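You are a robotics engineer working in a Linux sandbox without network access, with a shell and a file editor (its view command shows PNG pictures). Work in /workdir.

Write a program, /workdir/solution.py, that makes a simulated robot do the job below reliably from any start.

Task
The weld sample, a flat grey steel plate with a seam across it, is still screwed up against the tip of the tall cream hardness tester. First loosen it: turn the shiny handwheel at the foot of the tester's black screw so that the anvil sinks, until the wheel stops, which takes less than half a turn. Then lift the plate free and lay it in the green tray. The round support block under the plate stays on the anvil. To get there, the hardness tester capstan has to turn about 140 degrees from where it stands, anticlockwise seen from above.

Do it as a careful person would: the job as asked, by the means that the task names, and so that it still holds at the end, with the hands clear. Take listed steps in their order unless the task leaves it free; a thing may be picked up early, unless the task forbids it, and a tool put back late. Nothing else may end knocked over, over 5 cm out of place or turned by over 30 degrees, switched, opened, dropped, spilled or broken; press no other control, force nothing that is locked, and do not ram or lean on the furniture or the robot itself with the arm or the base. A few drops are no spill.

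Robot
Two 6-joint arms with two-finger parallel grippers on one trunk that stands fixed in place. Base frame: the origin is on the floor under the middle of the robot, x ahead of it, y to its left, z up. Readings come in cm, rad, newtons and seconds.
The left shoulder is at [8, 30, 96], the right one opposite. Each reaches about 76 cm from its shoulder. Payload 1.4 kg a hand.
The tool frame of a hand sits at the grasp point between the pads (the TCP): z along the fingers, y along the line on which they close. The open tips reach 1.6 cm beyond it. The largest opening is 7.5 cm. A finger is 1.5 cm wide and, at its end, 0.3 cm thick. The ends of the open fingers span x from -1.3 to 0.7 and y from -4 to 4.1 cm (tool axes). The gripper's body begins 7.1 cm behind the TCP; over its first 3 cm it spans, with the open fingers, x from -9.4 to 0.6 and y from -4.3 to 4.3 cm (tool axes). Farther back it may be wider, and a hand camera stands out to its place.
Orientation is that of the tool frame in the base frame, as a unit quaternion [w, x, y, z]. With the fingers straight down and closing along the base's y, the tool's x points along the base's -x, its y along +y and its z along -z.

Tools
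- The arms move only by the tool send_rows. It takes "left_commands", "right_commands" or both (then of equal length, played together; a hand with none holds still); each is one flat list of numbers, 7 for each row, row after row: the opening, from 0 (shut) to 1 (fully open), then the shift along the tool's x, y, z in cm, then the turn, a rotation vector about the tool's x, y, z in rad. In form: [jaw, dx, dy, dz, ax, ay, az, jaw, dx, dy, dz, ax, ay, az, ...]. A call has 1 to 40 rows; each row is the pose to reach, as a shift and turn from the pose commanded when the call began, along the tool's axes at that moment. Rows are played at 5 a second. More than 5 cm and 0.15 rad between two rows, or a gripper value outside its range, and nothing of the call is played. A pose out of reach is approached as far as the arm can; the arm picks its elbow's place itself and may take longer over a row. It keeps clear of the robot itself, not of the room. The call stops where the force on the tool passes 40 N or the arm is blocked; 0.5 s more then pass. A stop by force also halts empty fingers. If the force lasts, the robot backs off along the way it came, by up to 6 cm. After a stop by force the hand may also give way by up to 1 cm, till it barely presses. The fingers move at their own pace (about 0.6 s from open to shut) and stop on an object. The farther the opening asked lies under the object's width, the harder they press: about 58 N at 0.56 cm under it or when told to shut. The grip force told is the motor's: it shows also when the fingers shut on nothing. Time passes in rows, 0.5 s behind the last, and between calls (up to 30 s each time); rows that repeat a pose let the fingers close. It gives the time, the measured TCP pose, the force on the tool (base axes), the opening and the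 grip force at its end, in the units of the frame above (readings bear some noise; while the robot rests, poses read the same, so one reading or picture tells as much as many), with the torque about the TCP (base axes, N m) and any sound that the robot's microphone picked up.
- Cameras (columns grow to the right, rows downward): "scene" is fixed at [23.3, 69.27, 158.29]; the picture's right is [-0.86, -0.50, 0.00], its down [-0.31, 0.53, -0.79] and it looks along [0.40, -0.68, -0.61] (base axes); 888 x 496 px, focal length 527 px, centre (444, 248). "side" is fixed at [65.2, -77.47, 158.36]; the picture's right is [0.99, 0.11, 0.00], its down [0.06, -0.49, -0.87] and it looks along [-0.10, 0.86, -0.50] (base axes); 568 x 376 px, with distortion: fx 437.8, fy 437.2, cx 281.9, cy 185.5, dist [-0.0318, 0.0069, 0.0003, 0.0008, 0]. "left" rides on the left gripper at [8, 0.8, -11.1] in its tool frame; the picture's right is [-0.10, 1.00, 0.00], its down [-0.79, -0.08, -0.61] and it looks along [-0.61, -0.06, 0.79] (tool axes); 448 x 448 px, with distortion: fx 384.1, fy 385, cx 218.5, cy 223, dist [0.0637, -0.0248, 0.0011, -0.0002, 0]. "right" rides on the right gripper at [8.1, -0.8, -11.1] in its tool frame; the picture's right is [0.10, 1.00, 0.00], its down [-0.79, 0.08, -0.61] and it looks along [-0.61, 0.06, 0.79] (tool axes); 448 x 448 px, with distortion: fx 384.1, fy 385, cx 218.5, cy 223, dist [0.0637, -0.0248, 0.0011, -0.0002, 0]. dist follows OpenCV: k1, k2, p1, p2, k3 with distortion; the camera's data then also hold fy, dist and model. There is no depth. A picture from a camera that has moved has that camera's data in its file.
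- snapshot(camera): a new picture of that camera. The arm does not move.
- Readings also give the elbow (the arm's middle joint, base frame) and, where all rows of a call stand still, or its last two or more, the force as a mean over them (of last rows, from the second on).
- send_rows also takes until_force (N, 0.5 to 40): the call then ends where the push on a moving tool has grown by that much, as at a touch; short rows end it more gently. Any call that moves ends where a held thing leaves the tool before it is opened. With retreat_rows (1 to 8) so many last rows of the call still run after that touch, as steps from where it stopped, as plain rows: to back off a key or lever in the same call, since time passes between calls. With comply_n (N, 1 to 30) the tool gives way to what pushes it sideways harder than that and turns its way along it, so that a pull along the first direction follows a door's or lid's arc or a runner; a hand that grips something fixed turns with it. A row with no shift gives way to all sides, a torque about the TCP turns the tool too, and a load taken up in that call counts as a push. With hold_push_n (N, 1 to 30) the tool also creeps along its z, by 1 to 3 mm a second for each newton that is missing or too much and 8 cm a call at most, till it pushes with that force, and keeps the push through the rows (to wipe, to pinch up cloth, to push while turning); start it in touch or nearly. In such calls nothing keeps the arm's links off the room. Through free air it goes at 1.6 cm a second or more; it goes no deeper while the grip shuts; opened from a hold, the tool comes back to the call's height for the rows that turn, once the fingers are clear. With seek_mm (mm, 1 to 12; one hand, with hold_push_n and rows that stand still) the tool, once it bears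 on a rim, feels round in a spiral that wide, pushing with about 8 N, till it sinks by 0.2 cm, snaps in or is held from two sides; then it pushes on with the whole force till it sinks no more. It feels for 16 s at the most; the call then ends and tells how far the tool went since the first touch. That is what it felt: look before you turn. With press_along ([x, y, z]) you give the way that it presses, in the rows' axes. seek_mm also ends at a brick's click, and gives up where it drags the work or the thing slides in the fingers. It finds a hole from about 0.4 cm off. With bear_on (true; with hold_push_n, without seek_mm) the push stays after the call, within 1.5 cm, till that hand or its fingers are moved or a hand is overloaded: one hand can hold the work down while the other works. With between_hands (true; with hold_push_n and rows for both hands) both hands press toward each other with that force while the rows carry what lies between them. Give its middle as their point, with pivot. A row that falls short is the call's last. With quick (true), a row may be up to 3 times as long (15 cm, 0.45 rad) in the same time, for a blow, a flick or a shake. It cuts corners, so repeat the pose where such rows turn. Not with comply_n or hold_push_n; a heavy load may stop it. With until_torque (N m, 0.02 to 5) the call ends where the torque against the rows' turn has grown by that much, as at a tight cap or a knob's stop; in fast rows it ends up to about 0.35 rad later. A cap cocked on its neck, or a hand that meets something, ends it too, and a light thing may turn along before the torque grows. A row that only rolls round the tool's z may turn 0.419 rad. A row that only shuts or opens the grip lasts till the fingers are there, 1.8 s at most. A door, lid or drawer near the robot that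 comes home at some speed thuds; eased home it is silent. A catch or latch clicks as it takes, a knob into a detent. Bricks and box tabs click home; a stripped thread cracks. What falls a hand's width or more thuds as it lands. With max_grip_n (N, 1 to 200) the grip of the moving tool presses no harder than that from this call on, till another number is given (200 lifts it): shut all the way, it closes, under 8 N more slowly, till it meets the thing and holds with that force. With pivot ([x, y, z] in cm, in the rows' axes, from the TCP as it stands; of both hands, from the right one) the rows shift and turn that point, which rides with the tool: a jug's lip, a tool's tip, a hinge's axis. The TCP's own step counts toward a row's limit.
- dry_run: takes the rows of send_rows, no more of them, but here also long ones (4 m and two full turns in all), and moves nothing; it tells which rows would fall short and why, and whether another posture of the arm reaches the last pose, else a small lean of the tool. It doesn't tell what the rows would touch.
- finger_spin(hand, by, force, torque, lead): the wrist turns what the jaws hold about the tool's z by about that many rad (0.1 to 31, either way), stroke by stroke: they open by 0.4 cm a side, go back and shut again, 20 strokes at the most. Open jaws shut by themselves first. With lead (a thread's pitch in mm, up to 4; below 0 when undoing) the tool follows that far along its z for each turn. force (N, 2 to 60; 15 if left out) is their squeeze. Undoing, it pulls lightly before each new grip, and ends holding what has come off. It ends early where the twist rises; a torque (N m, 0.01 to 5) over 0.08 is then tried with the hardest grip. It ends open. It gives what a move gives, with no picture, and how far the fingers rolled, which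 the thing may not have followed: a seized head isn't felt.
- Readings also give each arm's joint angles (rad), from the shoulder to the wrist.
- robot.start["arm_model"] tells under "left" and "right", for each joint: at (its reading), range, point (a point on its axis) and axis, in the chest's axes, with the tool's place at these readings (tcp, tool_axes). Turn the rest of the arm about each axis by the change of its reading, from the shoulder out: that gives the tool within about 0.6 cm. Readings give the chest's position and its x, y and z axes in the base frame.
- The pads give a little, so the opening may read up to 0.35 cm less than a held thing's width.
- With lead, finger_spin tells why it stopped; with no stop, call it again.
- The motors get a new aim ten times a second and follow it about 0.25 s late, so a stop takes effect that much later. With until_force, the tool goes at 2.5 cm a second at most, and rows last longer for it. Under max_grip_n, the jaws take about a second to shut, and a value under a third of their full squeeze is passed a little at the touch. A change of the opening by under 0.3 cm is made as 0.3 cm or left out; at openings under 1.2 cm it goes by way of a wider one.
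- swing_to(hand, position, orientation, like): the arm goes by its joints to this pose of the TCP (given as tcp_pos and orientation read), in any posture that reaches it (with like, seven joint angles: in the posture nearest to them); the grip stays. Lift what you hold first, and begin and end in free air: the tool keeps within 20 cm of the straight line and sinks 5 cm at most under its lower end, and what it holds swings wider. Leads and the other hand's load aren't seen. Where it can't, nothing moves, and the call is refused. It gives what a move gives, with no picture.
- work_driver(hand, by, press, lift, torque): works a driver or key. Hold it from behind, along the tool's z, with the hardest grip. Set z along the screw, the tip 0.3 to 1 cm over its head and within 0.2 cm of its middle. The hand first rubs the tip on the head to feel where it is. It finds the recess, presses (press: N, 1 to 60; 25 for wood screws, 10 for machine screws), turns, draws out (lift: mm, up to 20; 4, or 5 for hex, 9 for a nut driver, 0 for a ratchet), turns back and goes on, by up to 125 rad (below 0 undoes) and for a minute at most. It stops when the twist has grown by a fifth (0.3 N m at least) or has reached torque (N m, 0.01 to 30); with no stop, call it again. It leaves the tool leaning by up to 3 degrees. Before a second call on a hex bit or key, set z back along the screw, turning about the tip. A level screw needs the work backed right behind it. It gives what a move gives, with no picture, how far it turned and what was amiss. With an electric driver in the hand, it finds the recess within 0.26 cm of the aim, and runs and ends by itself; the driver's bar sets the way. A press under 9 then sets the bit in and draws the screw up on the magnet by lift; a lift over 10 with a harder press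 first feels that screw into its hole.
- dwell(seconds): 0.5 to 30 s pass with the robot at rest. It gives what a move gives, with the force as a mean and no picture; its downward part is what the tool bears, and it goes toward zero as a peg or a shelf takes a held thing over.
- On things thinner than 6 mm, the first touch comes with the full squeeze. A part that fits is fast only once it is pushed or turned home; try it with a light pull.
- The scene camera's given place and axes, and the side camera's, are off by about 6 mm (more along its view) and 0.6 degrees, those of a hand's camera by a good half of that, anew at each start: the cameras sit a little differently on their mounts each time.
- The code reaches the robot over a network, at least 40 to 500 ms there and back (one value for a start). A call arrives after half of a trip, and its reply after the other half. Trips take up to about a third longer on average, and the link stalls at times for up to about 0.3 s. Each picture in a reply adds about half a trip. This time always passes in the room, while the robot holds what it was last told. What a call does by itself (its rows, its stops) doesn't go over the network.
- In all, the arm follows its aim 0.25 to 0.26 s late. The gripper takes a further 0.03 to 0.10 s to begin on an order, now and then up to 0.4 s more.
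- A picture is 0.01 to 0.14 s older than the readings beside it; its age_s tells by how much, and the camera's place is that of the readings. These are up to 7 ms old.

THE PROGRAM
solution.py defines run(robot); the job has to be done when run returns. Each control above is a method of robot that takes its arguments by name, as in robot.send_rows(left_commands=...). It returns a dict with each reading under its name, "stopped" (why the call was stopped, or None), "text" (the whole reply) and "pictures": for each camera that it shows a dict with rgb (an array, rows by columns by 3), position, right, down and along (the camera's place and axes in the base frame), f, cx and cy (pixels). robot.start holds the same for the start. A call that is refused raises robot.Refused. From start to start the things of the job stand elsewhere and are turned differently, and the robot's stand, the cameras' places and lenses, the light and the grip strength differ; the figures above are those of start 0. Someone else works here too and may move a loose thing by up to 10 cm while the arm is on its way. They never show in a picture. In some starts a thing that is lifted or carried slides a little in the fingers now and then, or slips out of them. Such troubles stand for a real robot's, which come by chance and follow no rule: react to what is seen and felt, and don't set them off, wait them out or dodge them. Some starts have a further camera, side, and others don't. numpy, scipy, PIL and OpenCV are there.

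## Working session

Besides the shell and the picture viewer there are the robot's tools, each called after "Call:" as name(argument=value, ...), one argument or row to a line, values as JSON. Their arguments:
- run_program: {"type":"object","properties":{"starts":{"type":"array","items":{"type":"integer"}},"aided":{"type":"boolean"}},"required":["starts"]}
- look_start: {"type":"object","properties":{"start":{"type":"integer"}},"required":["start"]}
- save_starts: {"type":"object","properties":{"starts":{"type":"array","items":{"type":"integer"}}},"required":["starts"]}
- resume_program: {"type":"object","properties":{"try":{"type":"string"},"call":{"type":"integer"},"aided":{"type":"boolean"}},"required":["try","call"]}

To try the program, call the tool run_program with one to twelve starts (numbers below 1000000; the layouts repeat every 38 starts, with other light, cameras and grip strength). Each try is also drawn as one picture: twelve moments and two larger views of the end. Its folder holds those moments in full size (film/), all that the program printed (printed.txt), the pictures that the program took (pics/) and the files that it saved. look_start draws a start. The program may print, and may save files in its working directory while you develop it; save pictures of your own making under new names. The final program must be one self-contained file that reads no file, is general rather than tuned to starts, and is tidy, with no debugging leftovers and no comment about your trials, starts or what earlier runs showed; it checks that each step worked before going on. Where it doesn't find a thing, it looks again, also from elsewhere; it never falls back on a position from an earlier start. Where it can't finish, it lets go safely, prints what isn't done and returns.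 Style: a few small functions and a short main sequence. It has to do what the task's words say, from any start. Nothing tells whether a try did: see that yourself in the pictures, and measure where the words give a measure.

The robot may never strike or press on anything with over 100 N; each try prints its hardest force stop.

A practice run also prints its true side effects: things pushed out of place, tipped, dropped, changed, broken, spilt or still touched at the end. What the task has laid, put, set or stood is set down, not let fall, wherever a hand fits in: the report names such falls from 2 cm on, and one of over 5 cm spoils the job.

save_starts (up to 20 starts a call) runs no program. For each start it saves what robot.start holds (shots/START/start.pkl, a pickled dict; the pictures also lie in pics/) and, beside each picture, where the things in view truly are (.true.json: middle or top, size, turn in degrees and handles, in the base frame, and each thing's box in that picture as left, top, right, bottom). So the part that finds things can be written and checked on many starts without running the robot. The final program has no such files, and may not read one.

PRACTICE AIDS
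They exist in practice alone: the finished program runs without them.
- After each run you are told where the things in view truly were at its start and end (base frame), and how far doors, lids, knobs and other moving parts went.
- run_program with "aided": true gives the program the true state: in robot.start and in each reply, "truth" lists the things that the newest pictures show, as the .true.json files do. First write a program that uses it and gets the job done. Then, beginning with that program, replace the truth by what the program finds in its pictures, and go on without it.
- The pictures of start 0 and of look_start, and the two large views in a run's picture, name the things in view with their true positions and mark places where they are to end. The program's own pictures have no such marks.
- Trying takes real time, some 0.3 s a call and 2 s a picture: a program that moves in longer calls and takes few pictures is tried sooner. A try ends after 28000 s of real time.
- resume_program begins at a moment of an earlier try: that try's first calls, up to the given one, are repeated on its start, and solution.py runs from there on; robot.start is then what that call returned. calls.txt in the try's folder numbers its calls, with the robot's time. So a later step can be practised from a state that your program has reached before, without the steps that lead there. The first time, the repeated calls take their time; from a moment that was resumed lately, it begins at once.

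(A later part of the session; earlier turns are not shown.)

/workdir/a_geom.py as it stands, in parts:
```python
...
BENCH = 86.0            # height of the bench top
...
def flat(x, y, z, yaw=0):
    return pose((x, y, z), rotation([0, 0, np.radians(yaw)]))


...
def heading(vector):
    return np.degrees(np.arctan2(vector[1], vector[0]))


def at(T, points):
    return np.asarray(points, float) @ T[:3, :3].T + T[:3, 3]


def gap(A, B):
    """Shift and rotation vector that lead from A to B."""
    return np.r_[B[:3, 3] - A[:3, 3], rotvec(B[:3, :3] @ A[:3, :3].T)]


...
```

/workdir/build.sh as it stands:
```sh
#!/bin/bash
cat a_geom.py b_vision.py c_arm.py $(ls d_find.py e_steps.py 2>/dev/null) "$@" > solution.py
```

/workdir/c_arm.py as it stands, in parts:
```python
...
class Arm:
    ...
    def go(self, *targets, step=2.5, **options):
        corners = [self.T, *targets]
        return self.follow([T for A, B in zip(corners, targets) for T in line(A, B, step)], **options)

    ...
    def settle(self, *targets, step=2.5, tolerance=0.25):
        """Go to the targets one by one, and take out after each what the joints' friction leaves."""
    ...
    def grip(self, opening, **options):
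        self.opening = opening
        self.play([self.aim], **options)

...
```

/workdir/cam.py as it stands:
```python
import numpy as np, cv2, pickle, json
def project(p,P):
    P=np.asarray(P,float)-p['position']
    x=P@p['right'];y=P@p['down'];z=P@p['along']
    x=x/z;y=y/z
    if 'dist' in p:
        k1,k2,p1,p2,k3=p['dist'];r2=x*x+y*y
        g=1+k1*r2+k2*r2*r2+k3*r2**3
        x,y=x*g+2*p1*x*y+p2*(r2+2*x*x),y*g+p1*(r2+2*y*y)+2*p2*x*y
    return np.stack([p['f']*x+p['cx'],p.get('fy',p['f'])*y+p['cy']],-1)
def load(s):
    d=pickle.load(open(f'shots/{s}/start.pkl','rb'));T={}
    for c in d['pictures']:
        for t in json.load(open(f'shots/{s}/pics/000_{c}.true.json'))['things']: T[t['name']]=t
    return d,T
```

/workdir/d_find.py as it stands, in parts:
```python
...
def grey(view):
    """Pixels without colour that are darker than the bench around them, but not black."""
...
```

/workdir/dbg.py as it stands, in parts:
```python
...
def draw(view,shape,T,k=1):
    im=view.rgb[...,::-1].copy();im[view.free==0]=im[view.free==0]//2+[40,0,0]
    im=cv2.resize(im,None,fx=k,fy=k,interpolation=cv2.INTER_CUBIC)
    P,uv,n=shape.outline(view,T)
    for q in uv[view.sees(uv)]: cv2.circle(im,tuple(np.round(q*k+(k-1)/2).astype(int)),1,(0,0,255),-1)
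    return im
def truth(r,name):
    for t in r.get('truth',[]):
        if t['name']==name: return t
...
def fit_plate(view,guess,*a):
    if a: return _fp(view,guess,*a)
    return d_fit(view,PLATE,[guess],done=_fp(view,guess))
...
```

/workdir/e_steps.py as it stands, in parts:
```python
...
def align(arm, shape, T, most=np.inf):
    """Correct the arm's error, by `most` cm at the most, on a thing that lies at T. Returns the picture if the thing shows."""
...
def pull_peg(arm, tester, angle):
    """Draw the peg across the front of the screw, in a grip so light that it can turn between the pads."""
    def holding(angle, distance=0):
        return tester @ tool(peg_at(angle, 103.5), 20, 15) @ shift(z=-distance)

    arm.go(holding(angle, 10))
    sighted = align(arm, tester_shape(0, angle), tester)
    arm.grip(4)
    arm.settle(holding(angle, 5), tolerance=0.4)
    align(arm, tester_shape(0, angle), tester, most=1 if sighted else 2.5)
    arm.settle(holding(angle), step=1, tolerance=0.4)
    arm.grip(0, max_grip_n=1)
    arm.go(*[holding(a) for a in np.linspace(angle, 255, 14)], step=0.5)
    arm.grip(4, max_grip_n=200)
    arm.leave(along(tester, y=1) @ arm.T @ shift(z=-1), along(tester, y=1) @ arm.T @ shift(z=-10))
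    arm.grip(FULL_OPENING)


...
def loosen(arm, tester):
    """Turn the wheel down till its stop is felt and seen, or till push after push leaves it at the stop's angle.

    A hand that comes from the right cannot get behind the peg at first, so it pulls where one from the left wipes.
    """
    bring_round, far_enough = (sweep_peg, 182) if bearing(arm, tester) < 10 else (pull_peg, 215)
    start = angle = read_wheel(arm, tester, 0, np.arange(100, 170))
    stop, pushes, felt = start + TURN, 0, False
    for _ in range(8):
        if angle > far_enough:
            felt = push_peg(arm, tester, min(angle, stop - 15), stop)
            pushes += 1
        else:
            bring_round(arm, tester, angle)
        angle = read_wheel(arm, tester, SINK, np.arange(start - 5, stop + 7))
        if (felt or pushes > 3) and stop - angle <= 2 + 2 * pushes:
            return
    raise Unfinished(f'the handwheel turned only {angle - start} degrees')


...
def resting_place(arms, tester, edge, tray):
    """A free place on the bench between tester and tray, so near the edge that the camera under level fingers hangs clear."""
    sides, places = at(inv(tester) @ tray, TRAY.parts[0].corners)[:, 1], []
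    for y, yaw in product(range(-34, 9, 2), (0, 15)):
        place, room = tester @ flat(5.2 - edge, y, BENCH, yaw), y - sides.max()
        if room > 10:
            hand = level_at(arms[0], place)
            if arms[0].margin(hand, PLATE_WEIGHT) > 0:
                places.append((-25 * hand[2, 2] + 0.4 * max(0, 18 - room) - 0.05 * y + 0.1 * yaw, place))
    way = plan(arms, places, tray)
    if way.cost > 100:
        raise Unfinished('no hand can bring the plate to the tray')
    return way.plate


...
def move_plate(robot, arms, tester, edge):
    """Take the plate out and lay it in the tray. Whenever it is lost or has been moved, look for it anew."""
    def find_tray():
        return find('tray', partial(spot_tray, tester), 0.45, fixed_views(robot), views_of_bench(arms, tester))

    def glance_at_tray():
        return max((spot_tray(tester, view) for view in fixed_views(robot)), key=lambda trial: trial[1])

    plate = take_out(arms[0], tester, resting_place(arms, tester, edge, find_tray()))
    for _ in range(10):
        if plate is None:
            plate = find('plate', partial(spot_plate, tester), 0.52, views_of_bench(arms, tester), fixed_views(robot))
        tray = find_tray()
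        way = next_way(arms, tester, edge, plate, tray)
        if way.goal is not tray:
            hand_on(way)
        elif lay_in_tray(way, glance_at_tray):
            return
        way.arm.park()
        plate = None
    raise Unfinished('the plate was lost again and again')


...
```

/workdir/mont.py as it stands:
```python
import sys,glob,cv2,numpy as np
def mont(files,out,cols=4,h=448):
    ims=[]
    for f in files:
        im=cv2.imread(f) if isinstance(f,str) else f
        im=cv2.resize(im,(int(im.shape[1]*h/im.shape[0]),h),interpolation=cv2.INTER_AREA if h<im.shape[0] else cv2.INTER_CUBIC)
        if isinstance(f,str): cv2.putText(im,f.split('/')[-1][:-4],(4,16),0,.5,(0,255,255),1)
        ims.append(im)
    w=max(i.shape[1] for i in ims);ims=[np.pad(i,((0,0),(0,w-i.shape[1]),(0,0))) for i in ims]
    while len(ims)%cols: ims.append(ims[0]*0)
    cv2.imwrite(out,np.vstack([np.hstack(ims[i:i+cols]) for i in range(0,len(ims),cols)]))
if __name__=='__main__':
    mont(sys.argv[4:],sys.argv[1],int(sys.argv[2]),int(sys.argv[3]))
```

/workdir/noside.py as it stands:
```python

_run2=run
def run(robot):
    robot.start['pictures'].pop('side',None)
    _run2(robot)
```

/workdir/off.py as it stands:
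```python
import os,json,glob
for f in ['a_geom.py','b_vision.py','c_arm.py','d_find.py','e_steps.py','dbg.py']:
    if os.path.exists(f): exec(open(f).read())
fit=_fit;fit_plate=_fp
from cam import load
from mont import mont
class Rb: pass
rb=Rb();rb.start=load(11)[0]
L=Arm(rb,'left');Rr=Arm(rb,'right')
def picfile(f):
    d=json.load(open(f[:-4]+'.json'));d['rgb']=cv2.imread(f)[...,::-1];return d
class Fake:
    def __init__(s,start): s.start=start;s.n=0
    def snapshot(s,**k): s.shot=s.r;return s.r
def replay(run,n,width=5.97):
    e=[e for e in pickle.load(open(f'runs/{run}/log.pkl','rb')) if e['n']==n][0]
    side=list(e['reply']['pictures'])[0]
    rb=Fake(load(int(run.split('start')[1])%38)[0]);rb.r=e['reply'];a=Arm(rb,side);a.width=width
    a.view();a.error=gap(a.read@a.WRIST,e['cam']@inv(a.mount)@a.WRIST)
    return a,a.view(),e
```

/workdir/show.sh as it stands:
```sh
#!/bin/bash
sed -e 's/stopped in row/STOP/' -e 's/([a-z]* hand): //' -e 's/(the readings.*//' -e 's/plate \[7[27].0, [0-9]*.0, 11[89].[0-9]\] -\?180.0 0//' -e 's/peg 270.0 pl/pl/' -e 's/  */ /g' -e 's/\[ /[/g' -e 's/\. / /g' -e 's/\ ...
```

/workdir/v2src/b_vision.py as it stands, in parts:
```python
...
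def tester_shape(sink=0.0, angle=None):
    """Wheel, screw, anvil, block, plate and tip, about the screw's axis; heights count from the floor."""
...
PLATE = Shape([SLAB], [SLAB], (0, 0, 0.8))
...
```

```bash
cd /workdir && for s in 98 136 0 4; do echo "== $s"; ./show.sh 042_start$s 130 | grep -E "spot|FOUND|edge|PEG|PLAN|STOP|match|sight|fit|grip 0 1|Not done" | sed -e 's/ tray \[.*//' -e 's/ F \[[^]]*\]//' | awk '/fit/{printf "%s:%s ",$1,$3;next}{print}' ; done
```

```text
== 98
 spot tester 0.00 [7 -72.2] -60
#3:0.62 FOUND tester [72.6 -39.6] -45 truth peg 129.6 plate [72.1, -36.8, 119.2] 135.0 0
edge [-70 14.4] 0.00
edge [-44 27.2] 0.11
edge [-43 27.6] 0.21
edge [-43 28.2] 0.31
#26:0.63 #28:0.64 PEG 129 true 129.6
#30:0.64 #33:0.34 #36 grip 0 1.19 5.3 
#43:0.62 #45:0.63 PEG 234 true 234.3
#47:0.58 #50:0.64 #53 r7 [66.7 -41.8 103.4] [-44 3 -36] e [-2 2 0] lag 0.0 w 1.51 sl 0.92 STOP 4 (right): the force on the tool changed by
#57:0.62 #59:0.65 PEG 267 true 270.0
 spot tray 0.00 False False
 spot tray 73 0.00 False False
 spot tray 71 0.00 False False
 spot tray 69 0.00 False False
#67:0.82  spot tray 67 0.19 [32.1 -55.1] -43
#65:0.53 FOUND
PLAN -1 right 60 [58.5 -21 ] -43
#76:0.52 ~:0#79  spot tray 0.00 False False
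 spot tray 109 0.00 False False
 spot tray 107 0.00 False False
 spot tray 105 0.00 False False
#103:0.55  spot tray 103 0.18 [32.8 -53.8] -45
#101:0.55 FOUND
PLAN 2 right 55 [59.7 -21.5] -43
#114:0.86 #117:0.84 #125 match 0.96 [1 -2.9] -8.1 truth plate [29.3, -47.4, 97.1] 133.0 4
sight False [0.6 2.1 0.2] [-0.1 0.5 2.1]
#127 match 0.97 [0 0] 0.0 truth plate [28.4, -49.4, 96.6] 131.0 3
sight True [-0.1 -0.1 0.1] [1.1 -0.1 -1.9]
#142 match 0.86 [-1.4 0.7] 4.2 truth plate [33.8, -54.9, 87.2] 134.0 0
== 136
 spot tester 0.00 [7 -72.2] -60
#3:0.69 FOUND tester [71.8 -39.6] -47 truth peg 129.6 plate [72.1, -36.8, 119.2] 135.0 0
edge [-72 14.4] 0.00
edge [-48 28] 0.11
edge [-43 26.8] 0.19
edge [-43 27.2] 0.31
#26:0.61 #28:0.61 PEG 129 true 129.6
#30:0.66 #33:0.39 #38 grip 0 1.28 5.3 
#45:0.62 #47:0.51 PEG 208 true 210.9
#49:0.43 #52:0.44 #54 grip 0 1.32 5.3 
#61:0.60 #63:0.58 PEG 229 true 230.1
#65:0.57 #68:0.45 #73 r7 [65.8 -42.3 103.2] [-45 3 -36] e [-2.1 1.4 -0.1] lag 0.0 w 1.55 sl 0.94 STOP 4 (right): the force on the tool ch
#77:0.58 #79:0.58 PEG 269 true 270.0
 spot tray 0.00 False False
 spot tray 93 0.00 False False
 spot tray 91 0.00 False False
 spot tray 89 0.00 False False
#87:0.80  spot tray 87 0.18 [31.7 -55.3] -43
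#85:0.51 FOUND
PLAN -1 right 60 [58.4 -21.7] -43
#96:0.42 ~:2#99  spot tray 0.00 False False
 spot tray 129 0.00 False False
 spot tray 127 0.00 False False
 spot tray 125 0.00 False False
#123:0.55  spot tray 123 0.20 [34.3 -54.4] -45
#121:0.54 FOUND
PLAN 2 right 55 [59.5 -22.6] -43
#133:0.71 #135:0.66 #143 match 0.98 [0.3 -3.3] 0.0 truth plate [30.9, -46.3, 98.2] 133.0 1
sight False [2.7 2.2 -0.1] [-2 -0.1 -0.4]
#145 match 0.98 [0.7 0 ] 0.0 truth plate [28.0, -48.4, 98.3] 133.0 0
sight True [-0.4 0.4 0.1] [-0.7 -1 -0 ]
#160 match 0.87 [-0.5 0.3] -1.2 truth plate [33.4, -54.2, 87.2] 134.0 0
== 0
 spot tester 0.00 [7 -72.2] -60
#3:0.38  spot tester 3 0.38 [82.7 -16.1] -24
#5:0.58 FOUND tester [81 23.3] 3 truth peg 129.6
edge [-22 14.4] 0.00
edge [0 31.8] 0.17
edge [13 14.6] 0.09
edge [11 15.2] 0.10
edge [4 25.6] 0.22
edge [5 26.2] 0.26
#27:0.68 #29:0.57 PEG 129 true 129.6
#31:0.52 #36:0.60 #38:0.58 PEG 196 true 195.8
#40:0.56 #43:0.57 #45 l14 [77.2 17.8 104 ] [-12 2 -36] e [-1.3 -0.2 0.6] lag 0.0 w 1.5 sl 0.79 STOP 14 (left): the force on the tool pas
#49:0.62 #51:0.59 PEG 268 true 270.0
 spot tray 0.00 False False
#58:0.33  spot tray 58 0.18 [56.1 -8.6] 63
#56:0.53 FOUND
PLAN 9 left 45 [59.9 23.5] 5
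#61:0.55 ~:3#63  spot tray 0.00 False False
#90:0.33  spot tray 90 0.18 [56.1 -8.8] 65
#88:0.57 FOUND
PLAN 4 left 45 [60.2 23.2] 4
#94:0.74 #97:0.67 #104 match 0.94 [-0.4 3.3] 3.0 truth plate [51.1, -5.3, 97.7] 147.0 2
sight False [-1.2 -2.6 -0.2] [0.6 0.6 -3.8]
#106 match 0.97 [1.2 0.3] 0.9 truth plate [52.5, -2.4, 97.1] 152.0 2
sight True [-1 0.7 -0.2] [-0.7 -0.9 -3.4]
#121 l1 [58.7 -6.3 89 ] [-26 46 -1] e [-0.3 0.4 -1.1] lag 0.0 w 6.0 sl 0.53 STOP 1 (left): the arm was blocked; the co
#123 l1 [58.9 -6.6 89.6] [-26 44 -1] e [-0 0 -0.5] lag 0.0 w 6.0 sl 0.54 STOP 1 (left): the arm was blocked; the comma
#124 l2 [61.1 -8.3 96.3] [-28 34 -4] e [2.1 -1.6 6.2] lag 0.0 w 4.9 sl 0.44 STOP 2 (left): the held thing left the tool
#130 match 0.87 [-1.4 0.9] -3.9 truth plate [60.4, -6.5, 87.2] 155.0 0
== 4
 spot tester 0.00 [7 -72.2] -60
#3:0.59  spot tester 3 0.28 [78.4 3.8] -20
#5:0.65  spot tester 5 0.26 [75.4 4.7] -20
#7:0.45  spot tester 7 0.28 [71.5 56.6] 21
#10:0.32  spot tester 10 0.31 [58.2 -63.4] -61
#12:0.36  spot tester 12 0.36 [73.5 -31.1] 2
#14:0.62 FOUND tester [75.2 4.8] 2 truth peg 129.6
edge [-23 14.4] 0.00
edge [-1 27] 0.26
#29:0.65 #31:0.59 PEG 129 true 129.6
#33:0.53 #38:0.62 #40:0.59 PEG 199 true 199.6
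#42:0.52 #45:0.61 #48 l7 [72.7 -0.5 103.5] [-21 4 -35] e [-2.3 0.4 0.1] lag 0.0 w 1.48 sl 0.65 STOP 5 (left): the force on the tool chang
#52:0.65 #54:0.60 PEG 269 true 270.0
 spot tray 0.00 False False
#63:0.62  spot tray 63 0.04 [51.5 -27.3] -89
#61:0.58  spot tray 61 0.41 [52.3 -27.8] -79
#59:0.53 FOUND
PLAN -0 right 60 [53.3 -0.8] -1
#66:0.74 ~:6  spot tray 0.00 False False
#95:0.62  spot tray 95 0.04 [51.5 -27.3] -90
#93:0.64  spot tray 93 0.36 [50.8 -28.2] -79
#91:0.53 FOUND
PLAN 1 right 60 [54.5 -1.3] -1
#99:0.92 #101:0.22  spot plate 112 0.79 [56.4 -10.9] -1
FOUND plate [56.4 -10.9] -1 truth plate [56.1, -10.9, 86.8] 180.0 0
 spot tray 0.00 False False
#122:0.55  spot tray 122 0.05 [51.5 -27.3] -89
#120:0.61  spot tray 120 0.42 [52.1 -27.9] -79
#118:0.57 FOUND
PLAN 0 right 60 [56.4 -10.9] -1
#127:0.86 #130:0.81 #137 match 0.96 [0 0] -2.1 truth plate [50.1, -20.6, 96.9] 98.0 16
sight True [-0.3 0 -0 ] [0.3 1.1 1.7]
#152 match 0.86 [0 -0.4] 3.6 truth plate [51.3, -27.9, 87.2] 100.0 0
```

```bash
cd /workdir && ./show.sh 042_start136 140 | sed -n '/^#29/,/^#59/p' | grep -v "^ view"; echo; ./show.sh 042_start0 140 | sed -n '/^#107/,/^#129/p'; ./show.sh 042_start0 140 | sed -n '/^#39/,/^#47/p'
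```

```text
#29 r6 [63.2 -30.6 105.8] [-23 15 -0] e [-0.1 -0.3 -0.2] lag 0.9 F [5 3 3] w 7.5 sl 1.12 
#30 fit 0.66 [-0.2 -0.7 -0.1] [0.8 0.1 -3.1]
#31 grip 4 4.0 0.1 
#32 r3 [67.6 -32.4 104.9] [-23 15 0] e [-0.1 -0.1 0.1] lag 0.7 F [-14 -2 -4] w 4.0 sl 0.80 
#33 fit 0.39 [2.7 -0.1 -0.2] [1.5 2.7 0 ]
#34 r6 [72.1 -34.3 104.2] [-23 15 -0] e [-0.1 -0.2 0.7] lag 1.1 F [-4 1 0] w 4.0 sl 0.30 
#38 grip 0 1.28 5.3 
#39 r28 [67.1 -39.9 103.4] [-18 16 1] e [0 2.6 -0.1] lag 2.9 F [-13 4 -0] w 1.3 sl 0.94 
 truth peg 210.8 plate [72.1, -36.8, 119.0] 135.0 0 tray [33.5, -54.0] 134.0
#41 grip 4 3.98 0.0 
#42 r12 [58.4 -36.7 106 ] [-21 17 -1] e [-0 0.1 -0.3] lag 0.6 F [6 0 1] w 4.0 sl 1.36 
#43 grip 7.5 7.5 0.1 
#44 r6 [48.4 -33.8 113 ] [-13 37 0] e [-0.1 0.2 -0 ] lag 0.9 F [-1 -2 -3] w 7.5 sl 1.03 
#45 fit 0.62 [-0.3 1.7 -0.1] [0.7 1.7 1.1]
#46 r6 [53.7 -23.5 106.9] [-41 23 -0] e [-0.1 0.2 -0.1] lag 0.2 F [-1 -2 -1] w 7.5 sl 0.67 
#47 fit 0.51 [0.3 -0.3 0.4] [-0.2 0.7 2.1]
PEG 208 true 210.9
#48 r5 [57.6 -34.6 105.7] [-23 15 -1] e [0.1 -0.2 -0.4] lag 0.6 F [2 0 -0] w 7.5 sl 1.39 
#49 fit 0.43 [0.2 -0.6 -0.4] [0.6 0.1 0.7]
#50 grip 4 4.0 0.0 
#51 r3 [62.1 -36.3 104.8] [-23 15 -0] e [0.1 0 -0 ] lag 0.4 F [-8 0 -2] w 4.0 sl 1.21 
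#52 fit 0.44 [1.4 -0.6 -0.9] [2 3.7 2.2]
#53 r6 [66.5 -38.4 103.5] [-23 15 -0] e [0 -0.2 -0 ] lag 0.4 F [-13 1 -4] w 4.0 sl 0.96 
#54 grip 0 1.32 5.3 
#55 r14 [67.3 -41.1 103.4] [-20 16 1] e [0.2 1.5 -0.1] lag 1.8 F [-8 3 -3] w 1.24 sl 0.91 
 truth peg 229.9 plate [72.1, -36.8, 118.9] 135.0 0 tray [33.5, -54.0] 134.0
#57 grip 4 4.04 0.4 
#58 r12 [59 -37.9 105.8] [-22 16 -0] e [0.1 0.2 -0.3] lag 0.6 F [9 -1 3] w 4.04 sl 1.34 
#59 grip 7.5 7.5 0.0 

#107 l26 [59 -6.4 88.2] [-26 44 -1] e [0.4 -0.3 0.7] lag 1.9 F [-10 6 1] w 5.98 sl 0.62 load -0.1
 truth plate [60.5, -6.4, 87.2] 155.0 1 tray [59.8, -6.0] -23.0
#109 grip 0 6.0 6.0 
#110 l1 [58.3 -6.1 88.8] [-26 47 -1] e [-0.6 0.3 -0.3] lag 2.5 F [-6 5 -3] w 6.0 sl 0.55 load 4.1
#111 l1 [58.8 -6.2 88.8] [-26 46 -1] e [-0.2 0.2 -0.3] lag 2.9 F [4 -2 -2] w 6.0 sl 0.56 load 4.6
#112 l1 [58.7 -6.4 88.9] [-26 45 -1] e [-0.3 -0 -0.3] lag 3.8 F [0 -1 -2] w 6.0 sl 0.56 load 5.1
#113 l1 [58.9 -6.1 88.9] [-26 45 -1] e [-0.1 0.2 -0.2] lag 4.9 F [-8 5 -6] w 6.0 sl 0.57 load 6.0
#114 l1 [58.9 -6.6 89.1] [-26 44 -1] e [-0.1 -0.2 -0.1] lag 5.7 F [-1 0 -5] w 6.0 sl 0.57 load 6.2
 truth plate [60.5, -6.4, 87.2] 155.0 0 tray [59.8, -6.0] -23.0
#116 grip 6.35 6.18 0.0 
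#117 grip 0 6.0 5.8 
#118 l1 [58.4 -6.3 89.1] [-26 46 -0] e [-0.5 0.4 -1 ] lag 2.7 F [0 0 -0] w 6.0 sl 0.52 load 2.7
#119 l1 [58.6 -6.3 89.2] [-26 46 -0] e [-0.3 0.4 -0.9] lag 3.9 F [0 -1 -1] w 6.0 sl 0.52 load 4.3
#120 l1 [58.6 -6.4 89.2] [-26 46 -0] e [-0.4 0.3 -0.9] lag 4.7 F [-1 1 -3] w 6.0 sl 0.52 load 5.2
#121 l1 [58.7 -6.3 89 ] [-26 46 -1] e [-0.3 0.4 -1.1] lag 0.0 F [2 -2 -0] w 6.0 sl 0.53 STOP 1 (left): the arm was blocked; the commanded po
#122 l2 [58.7 -6.5 89.4] [-26 45 -0] e [-0.2 0.2 -0.7] lag 6.5 F [2 -1 -7] w 6.0 sl 0.54 load 6.3
#123 l1 [58.9 -6.6 89.6] [-26 44 -1] e [-0 0 -0.5] lag 0.0 F [0 -0 -1] w 6.0 sl 0.54 STOP 1 (left): the arm was blocked; the commanded pose 
#124 l2 [61.1 -8.3 96.3] [-28 34 -4] e [2.1 -1.6 6.2] lag 0.0 F [9 -7 2] w 4.9 sl 0.44 STOP 2 (left): the held thing left the tool; the comm
 truth plate [60.4, -6.5, 87.2] 155.0 0 tray [59.8, -6.1] -23.0
#126 grip 6.35 6.3 0.0 
#127 l3 [60.7 -8.1 96.2] [-27 34 -3] e [-0.2 0.2 -1.8] lag 0.4 F [2 -1 -3] w 6.3 sl 0.52 
#128 grip 7.5 7.5 0.1 
#129 l8 [45.4 3.3 101.5] [-37 67 -1] e [-0.1 -0.1 0.5] lag 0.4 F [-4 2 -5] w 7.5 sl 0.62 
#39 l9 [65 24.9 107.3] [-20 2 -35] e [-0 -0.2 -0.4] lag 0.6 F [3 0 3] w 7.5 sl 1.47 
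#40 fit 0.56 [-0.6 -1.2 1.5] [-2.8 -2.8 -1.6]
#41 grip 1.5 1.51 0.0 
#42 l3 [70.2 22.9 103.5] [-20 2 -35] e [-0 -0.2 -0 ] lag 0.3 F [-8 1 0] w 1.51 sl 1.30 
#43 fit 0.57 [1.3 -0.3 1.2] [-0.5 -1.9 -2.4]
#45 l14 [77.2 17.8 104 ] [-12 2 -36] e [-1.3 -0.2 0.6] lag 0.0 F [-3 1 -0] w 1.5 sl 0.79 STOP 14 (left): the force on the tool passed its li
#46 l13 [67.4 20 106.8] [-12 3 -36] e [-0 0.1 -0.5] lag 0.5 F [7 -2 0] w 1.51 sl 1.43 
#47 grip 7.5 7.48 0.1 
```

```bash
cd /workdir && ls runs/041_start60 runs/042_start4 | tr '\n' ' '; python3 - <<'E'
import cv2,glob
from mont import mont
fs=sorted(glob.glob('runs/041_start60/spot*.png'))+sorted(glob.glob('runs/042_start4/spot*.png'))
p=sorted(glob.glob('runs/041_start60/pics/*right.png'));print([x.split('/')[-1] for x in p])
fs+=[x for x in p if 75<=int(x.split('/')[-1][:3])<=81][:4]
mont([cv2.imread(f) for f in fs],'m.png',4,340)
E
```

```text
runs/041_start60: calls.txt film film.png fit006.png fit008.png fit010.png fit014.png fit023.png fit025.png fit027.png fit030.png fit038.png fit040.png fit043.png fit045.png fit066.png fit070.png fit091.png fit093.png fit101.png fit115.png log.pkl pics printed.txt sight101.png solution.py spot082.png spot084.png spot086.png  runs/042_start4: calls.txt film film.png fit003.png fit005.png fit007.png fit010.png fit012.png fit014.png fit029.png fit031.png fit033.png fit038.png fit040.png fit042.png fit045.png fit052.png fit054.png fit059.png fit061.png fit063.png fit066.png fit069.png fit091.png fit093.png fit095.png fit099.png fit101.png fit118.png fit120.png fit122.png fit127.png fit130.png fit137.png fit152.png log.pkl pics printed.txt sight137.png solution.py spot112.png ['000_right.png', '007_right.png', '009_right.png', '011_right.png', '016_right.png', '028_right.png', '030_right.png',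 '033_right.png', '036_right.png', '046_right.png', '049_right.png', '053_right.png', '055_right.png', '081_right.png', '085_right.png', '093_right.png', '095_right.png', '097_right.png', '099_right.png', '101_right.png', '104_right.png', '110_right.png', '112_right.png', '121_right.png', '136_right.png']
```

View /workdir/m.png

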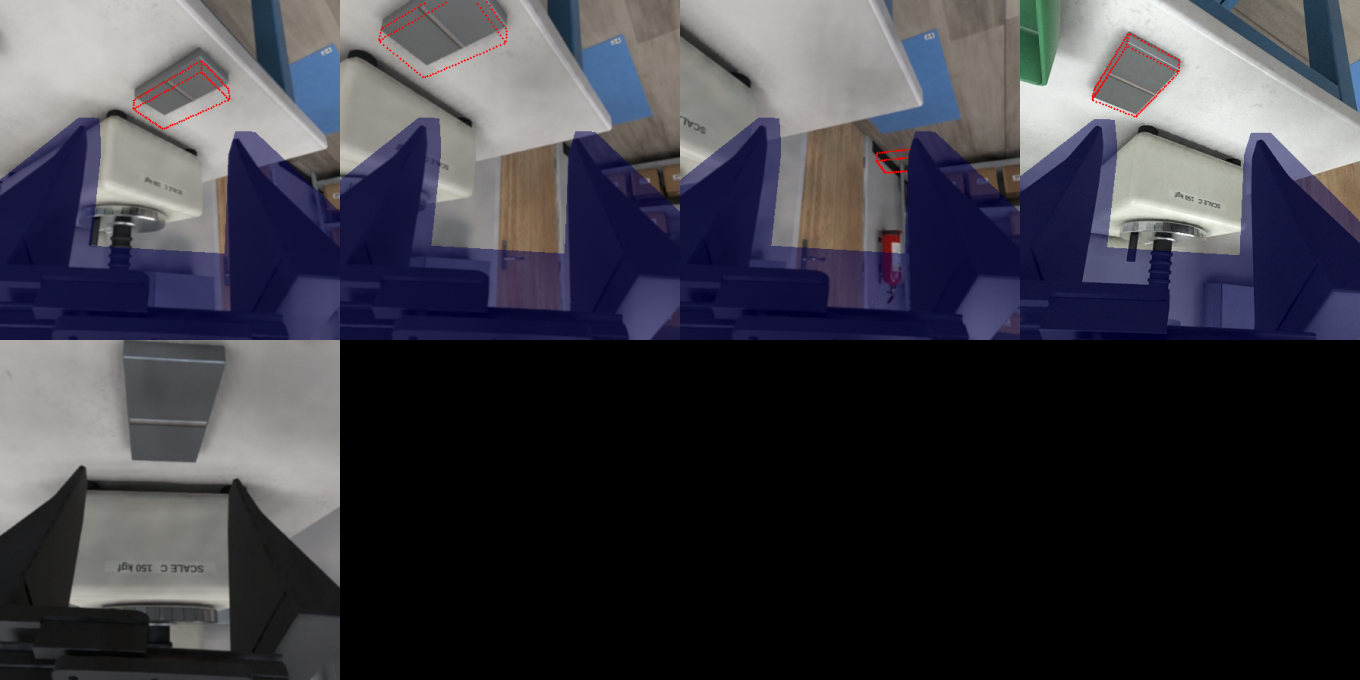

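```bash
cd /workdir && cat > t47.py <<'E'
exec(open('off.py').read())
a,v,e=replay('041_start60',82,7.5)
G=flat(54,-30.3,BENCH,-47)
T,s=fit(v,PLATE,[G],50);print(s,gap(G,T));print(fit_plate(v,G,(0,-12,12),50)[1])
im=draw(v,PLATE,T,3)[100:600,400:1000];g=cv2.resize(grey(v)*255,None,fx=3,fy=3)[100:600,400:1000]
mont([im,cv2.cvtColor(g,cv2.COLOR_GRAY2BGR)],'m.png',2,600)
E
python3 t47.py
```

```text
0.6649528235984854 [ 0.  -0.  -2.4 -0.1  0.   0. ]
0.6075012036123053
```

View /workdir/m.png

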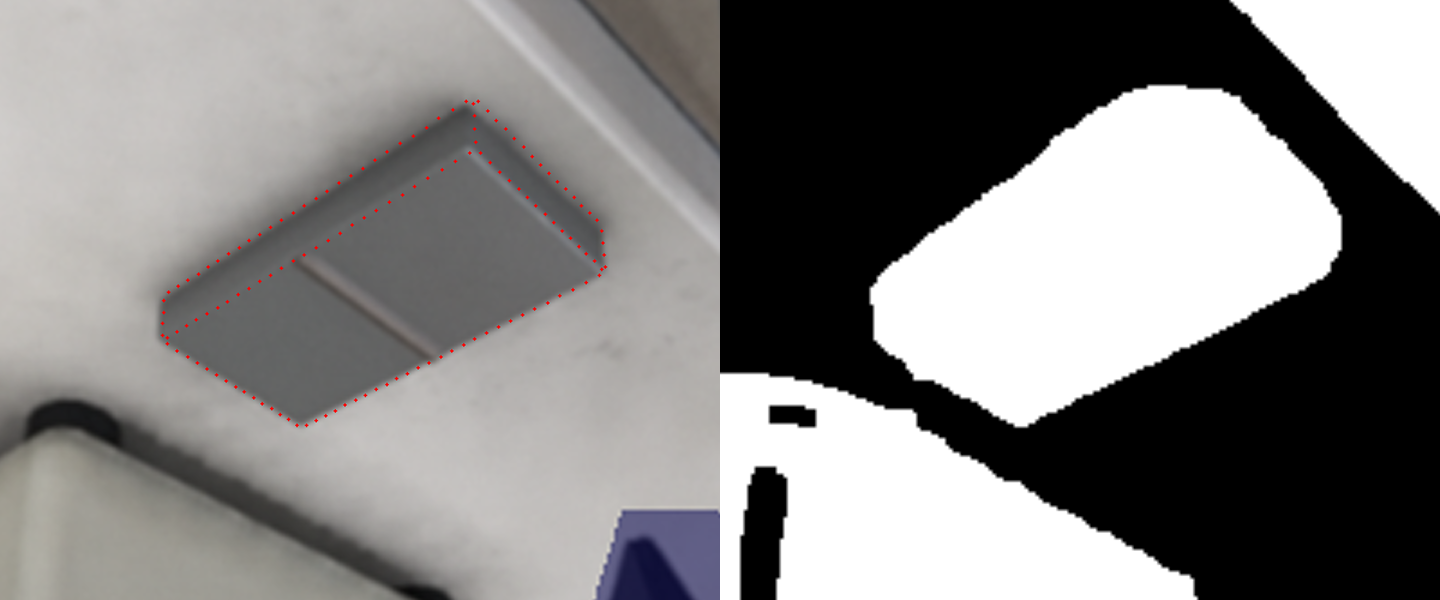

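```bash
cd /workdir && cat > t48.py <<'E'
exec(open('off.py').read())
tp,fp=[],[]
for f in sorted(glob.glob('runs/0[2-4]*/log.pkl')):
    if int(f[5:8])<22: continue
    try: Lg=pickle.load(open(f,'rb'))
    except Exception as e: continue
    for e in Lg:
        if e['parts']==0 and e['T'] is not None:
            t=truth(e['reply'],'weld sample')
            ok=t is not None and norm(np.array(t['centre'][:2])-e['T'][:2,3])<4
            (tp if ok else fp).append((round(float(e['share']),2),f[5:-8],e['n']))
print(sorted(x[0] for x in tp));print(sorted(x[0] for x in fp));print(sorted(fp)[-6:]);print(sorted(tp)[:6])
E
python3 t48.py
```

```text
[0.45, 0.48, 0.54, 0.56, 0.58, 0.59, 0.61, 0.62, 0.62, 0.63, 0.63, 0.64, 0.64, 0.65, 0.66, 0.66, 0.69, 0.7, 0.7, 0.71, 0.73, 0.74, 0.74, 0.77, 0.78, 0.78, 0.78, 0.78, 0.79, 0.81, 0.82, 0.83, 0.84, 0.85, 0.85, 0.86, 0.86, 0.87, 0.88, 0.89]
[0.14, 0.14, 0.15, 0.17, 0.2, 0.21, 0.24, 0.32, 0.33, 0.33, 0.34, 0.35, 0.4]
[(0.32, '024_start0', 108), (0.33, '022_start14', 55), (0.33, '023_start0', 67), (0.34, '037_start86', 70), (0.35, '022_start14', 53), (0.4, '026_start48', 97)]
[(0.45, '024_start0', 115), (0.48, '041_start60', 84), (0.54, '026_start48', 95), (0.56, '037_start86', 68), (0.58, '022_start16', 99), (0.59, '030_start50', 104)]
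```

```bash
cd /workdir && cat > t49.py <<'E'
exec(open('off.py').read())
np.set_printoptions(precision=0,suppress=True,linewidth=200)
for s in list(range(26)):
    d,Tr=load(s);piv=np.array(Tr['hardness tester capstan']['pivot']);t_=Tr['tested tray'];yaw=(Tr['weld sample']['yaw']+90)%180-90
    T=flat(*piv[:2],0,yaw);I=inv(T);th={}
    for c in d['pictures']:
        for t in json.load(open(f'shots/{s}/pics/000_{c}.true.json'))['things']:
            if 'centre' in t:
                p=at(I,t['centre'])
                if p[2]<95 and p[1]>-56 and p[0]<-4 and 'pin' not in t['name'] and 'tray' not in t['name']: th[tuple(p[:2].round().astype(int).tolist())]=t['name'].split()[-1][:5]
    arms=sorted([L,Rr],key=lambda a:norm(a.shoulder-T[:3,3]));tray=flat(*t_['centre'][:2],BENCH,t_['yaw'])
    import io,contextlib
    with contextlib.redirect_stdout(io.StringIO()): P=I@resting_place(arms,T,28,tray)
    print(s,'tray',at(I,t_['centre'])[:2],'place',P[:2,3],round(heading(P[:,0])),th)
E
python3 t49.py
```

```text
0 tray [-19. -26.] place [-23.   2.] 0 {(-13, -53): 'plung', (-13, -46): 'plung', (-13, -39): 'plung'}
1 tray [-17. -44.] place [-23. -14.] 0 {(-10, -35): 'block', (-18, -54): 'plung'}
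2 tray [-17. -42.] place [-23. -14.] 0 {(-18, -52): 'plung', (-10, -33): 'block'}
3 tray [-17. -45.] place [-23. -22.] 15 {(-18, -54): 'plung', (-10, -35): 'block'}
4 tray [-22. -33.] place [-23.  -8.] 0 {(-18, -52): 'plung', (-10, -33): 'block'}
5 tray [-23. -34.] place [-23. -12.] 15 {(-18, -49): 'plung', (-18, -56): 'plung', (-10, -30): 'block'}
6 tray [-17. -40.] place [-23. -14.] 0 {(-18, -50): 'plung', (-10, -31): 'block'}
7 tray [-17. -37.] place [-23. -14.] 0 {(-18, -47): 'plung', (-18, -54): 'plung', (-10, -28): 'block'}
8 tray [-17. -35.] place [-23. -12.] 15 {(-18, -44): 'plung', (-18, -51): 'plung', (-10, -25): 'block'}
9 tray [-17. -47.] place [-23. -26.] 0 {(-10, -38): 'block'}
10 tray [-21. -36.] place [-23. -16.] 15 {(-18, -48): 'plung', (-18, -55): 'plung', (-10, -29): 'block'}
11 tray [-19. -27.] place [-23.  -2.] 15 {(-13, -39): 'plung', (-13, -46): 'plung', (-13, -53): 'plung', (-4, -20): 'block'}
12 tray [-17. -35.] place [-23. -18.] 0 {(-18, -52): 'plung', (-18, -45): 'plung', (-10, -26): 'block'}
13 tray [-17. -46.] place [-23. -24.] 15 {(-18, -55): 'plung', (-10, -36): 'block'}
14 tray [-17. -40.] place [-23. -20.] 15 {(-18, -50): 'plung', (-10, -31): 'block'}
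15 tray [-17. -40.] place [-23. -20.] 15 {(-18, -50): 'plung', (-10, -31): 'block'}
16 tray [-17. -34.] place [-23.  -8.] 0 {(-18, -44): 'plung', (-18, -51): 'plung', (-10, -25): 'block'}
17 tray [-17. -43.] place [-23. -26.] 0 {(-18, -53): 'plung', (-10, -34): 'block'}
18 tray [-21. -29.] place [-23.  -4.] 0 {(-21, -39): 'plung', (-21, -46): 'plung', (-21, -53): 'plung', (-13, -20): 'block', (-4, -20): 'block'}
19 tray [-17. -38.] place [-23. -14.] 0 {(-18, -48): 'plung', (-18, -55): 'plung', (-10, -29): 'block'}
20 tray [-17. -26.] place [-23.  -2.] 15 {(-18, -36): 'plung', (-18, -43): 'plung', (-18, -50): 'plung', (-10, -17): 'block'}
21 tray [-17. -36.] place [-23. -14.] 0 {(-18, -46): 'plung', (-18, -53): 'plung', (-10, -27): 'block'}
22 tray [-17. -40.] place [-23.   0.] 0 {(-9, -30): 'block', (-18, -49): 'plung'}
23 tray [-17. -24.] place [-23.  -2.] 15 {(-18, -33): 'plung', (-18, -40): 'plung', (-18, -47): 'plung', (-10, -14): 'block'}
24 tray [-14. -21.] place [-23.  -2.] 15 {(-5, -39): 'plung', (-5, -46): 'plung', (-5, -53): 'plung'}
25 tray [-17. -32.] place [-23.  -8.] 0 {(-18, -42): 'plung', (-18, -49): 'plung', (-10, -23): 'block'}
```

```bash
cd /workdir && python3 - <<'E'
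def sub(f,pairs):
    s=open(f).read()
    for a,b in pairs:
        assert s.count(a)==1,(f,a,s.count(a))
        s=s.replace(a,b)
    open(f,'w').write(s)
sub('e_steps.py',[
("""    arm.go(holding(angle, 10))
    sighted = align(arm, tester_shape(0, angle), tester)
    arm.grip(4)
    arm.settle(holding(angle, 5), tolerance=0.4)
    align(arm, tester_shape(0, angle), tester, most=1 if sighted else 2.5)
    arm.settle(holding(angle), step=1, tolerance=0.4)
""","""    arm.go(holding(angle, 10))
    align(arm, tester_shape(0, angle), tester)
    arm.grip(4)
    arm.settle(holding(angle, 4), holding(angle), step=1.5, tolerance=0.4)
"""),
("103.5), 20, 15)","103.5), 22, 15)"),
("np.linspace(angle, 255, 14)","np.linspace(angle, 260, 14)"),
("(pull_peg, 215)","(pull_peg, 208)"),
("tester), 0.52, views_of","tester), 0.48, views_of"),
("range(-34, 9, 2)","range(-34, 13, 2)"),
])
E
./build.sh dbg.py noside.py
```

```text
(no output)
```

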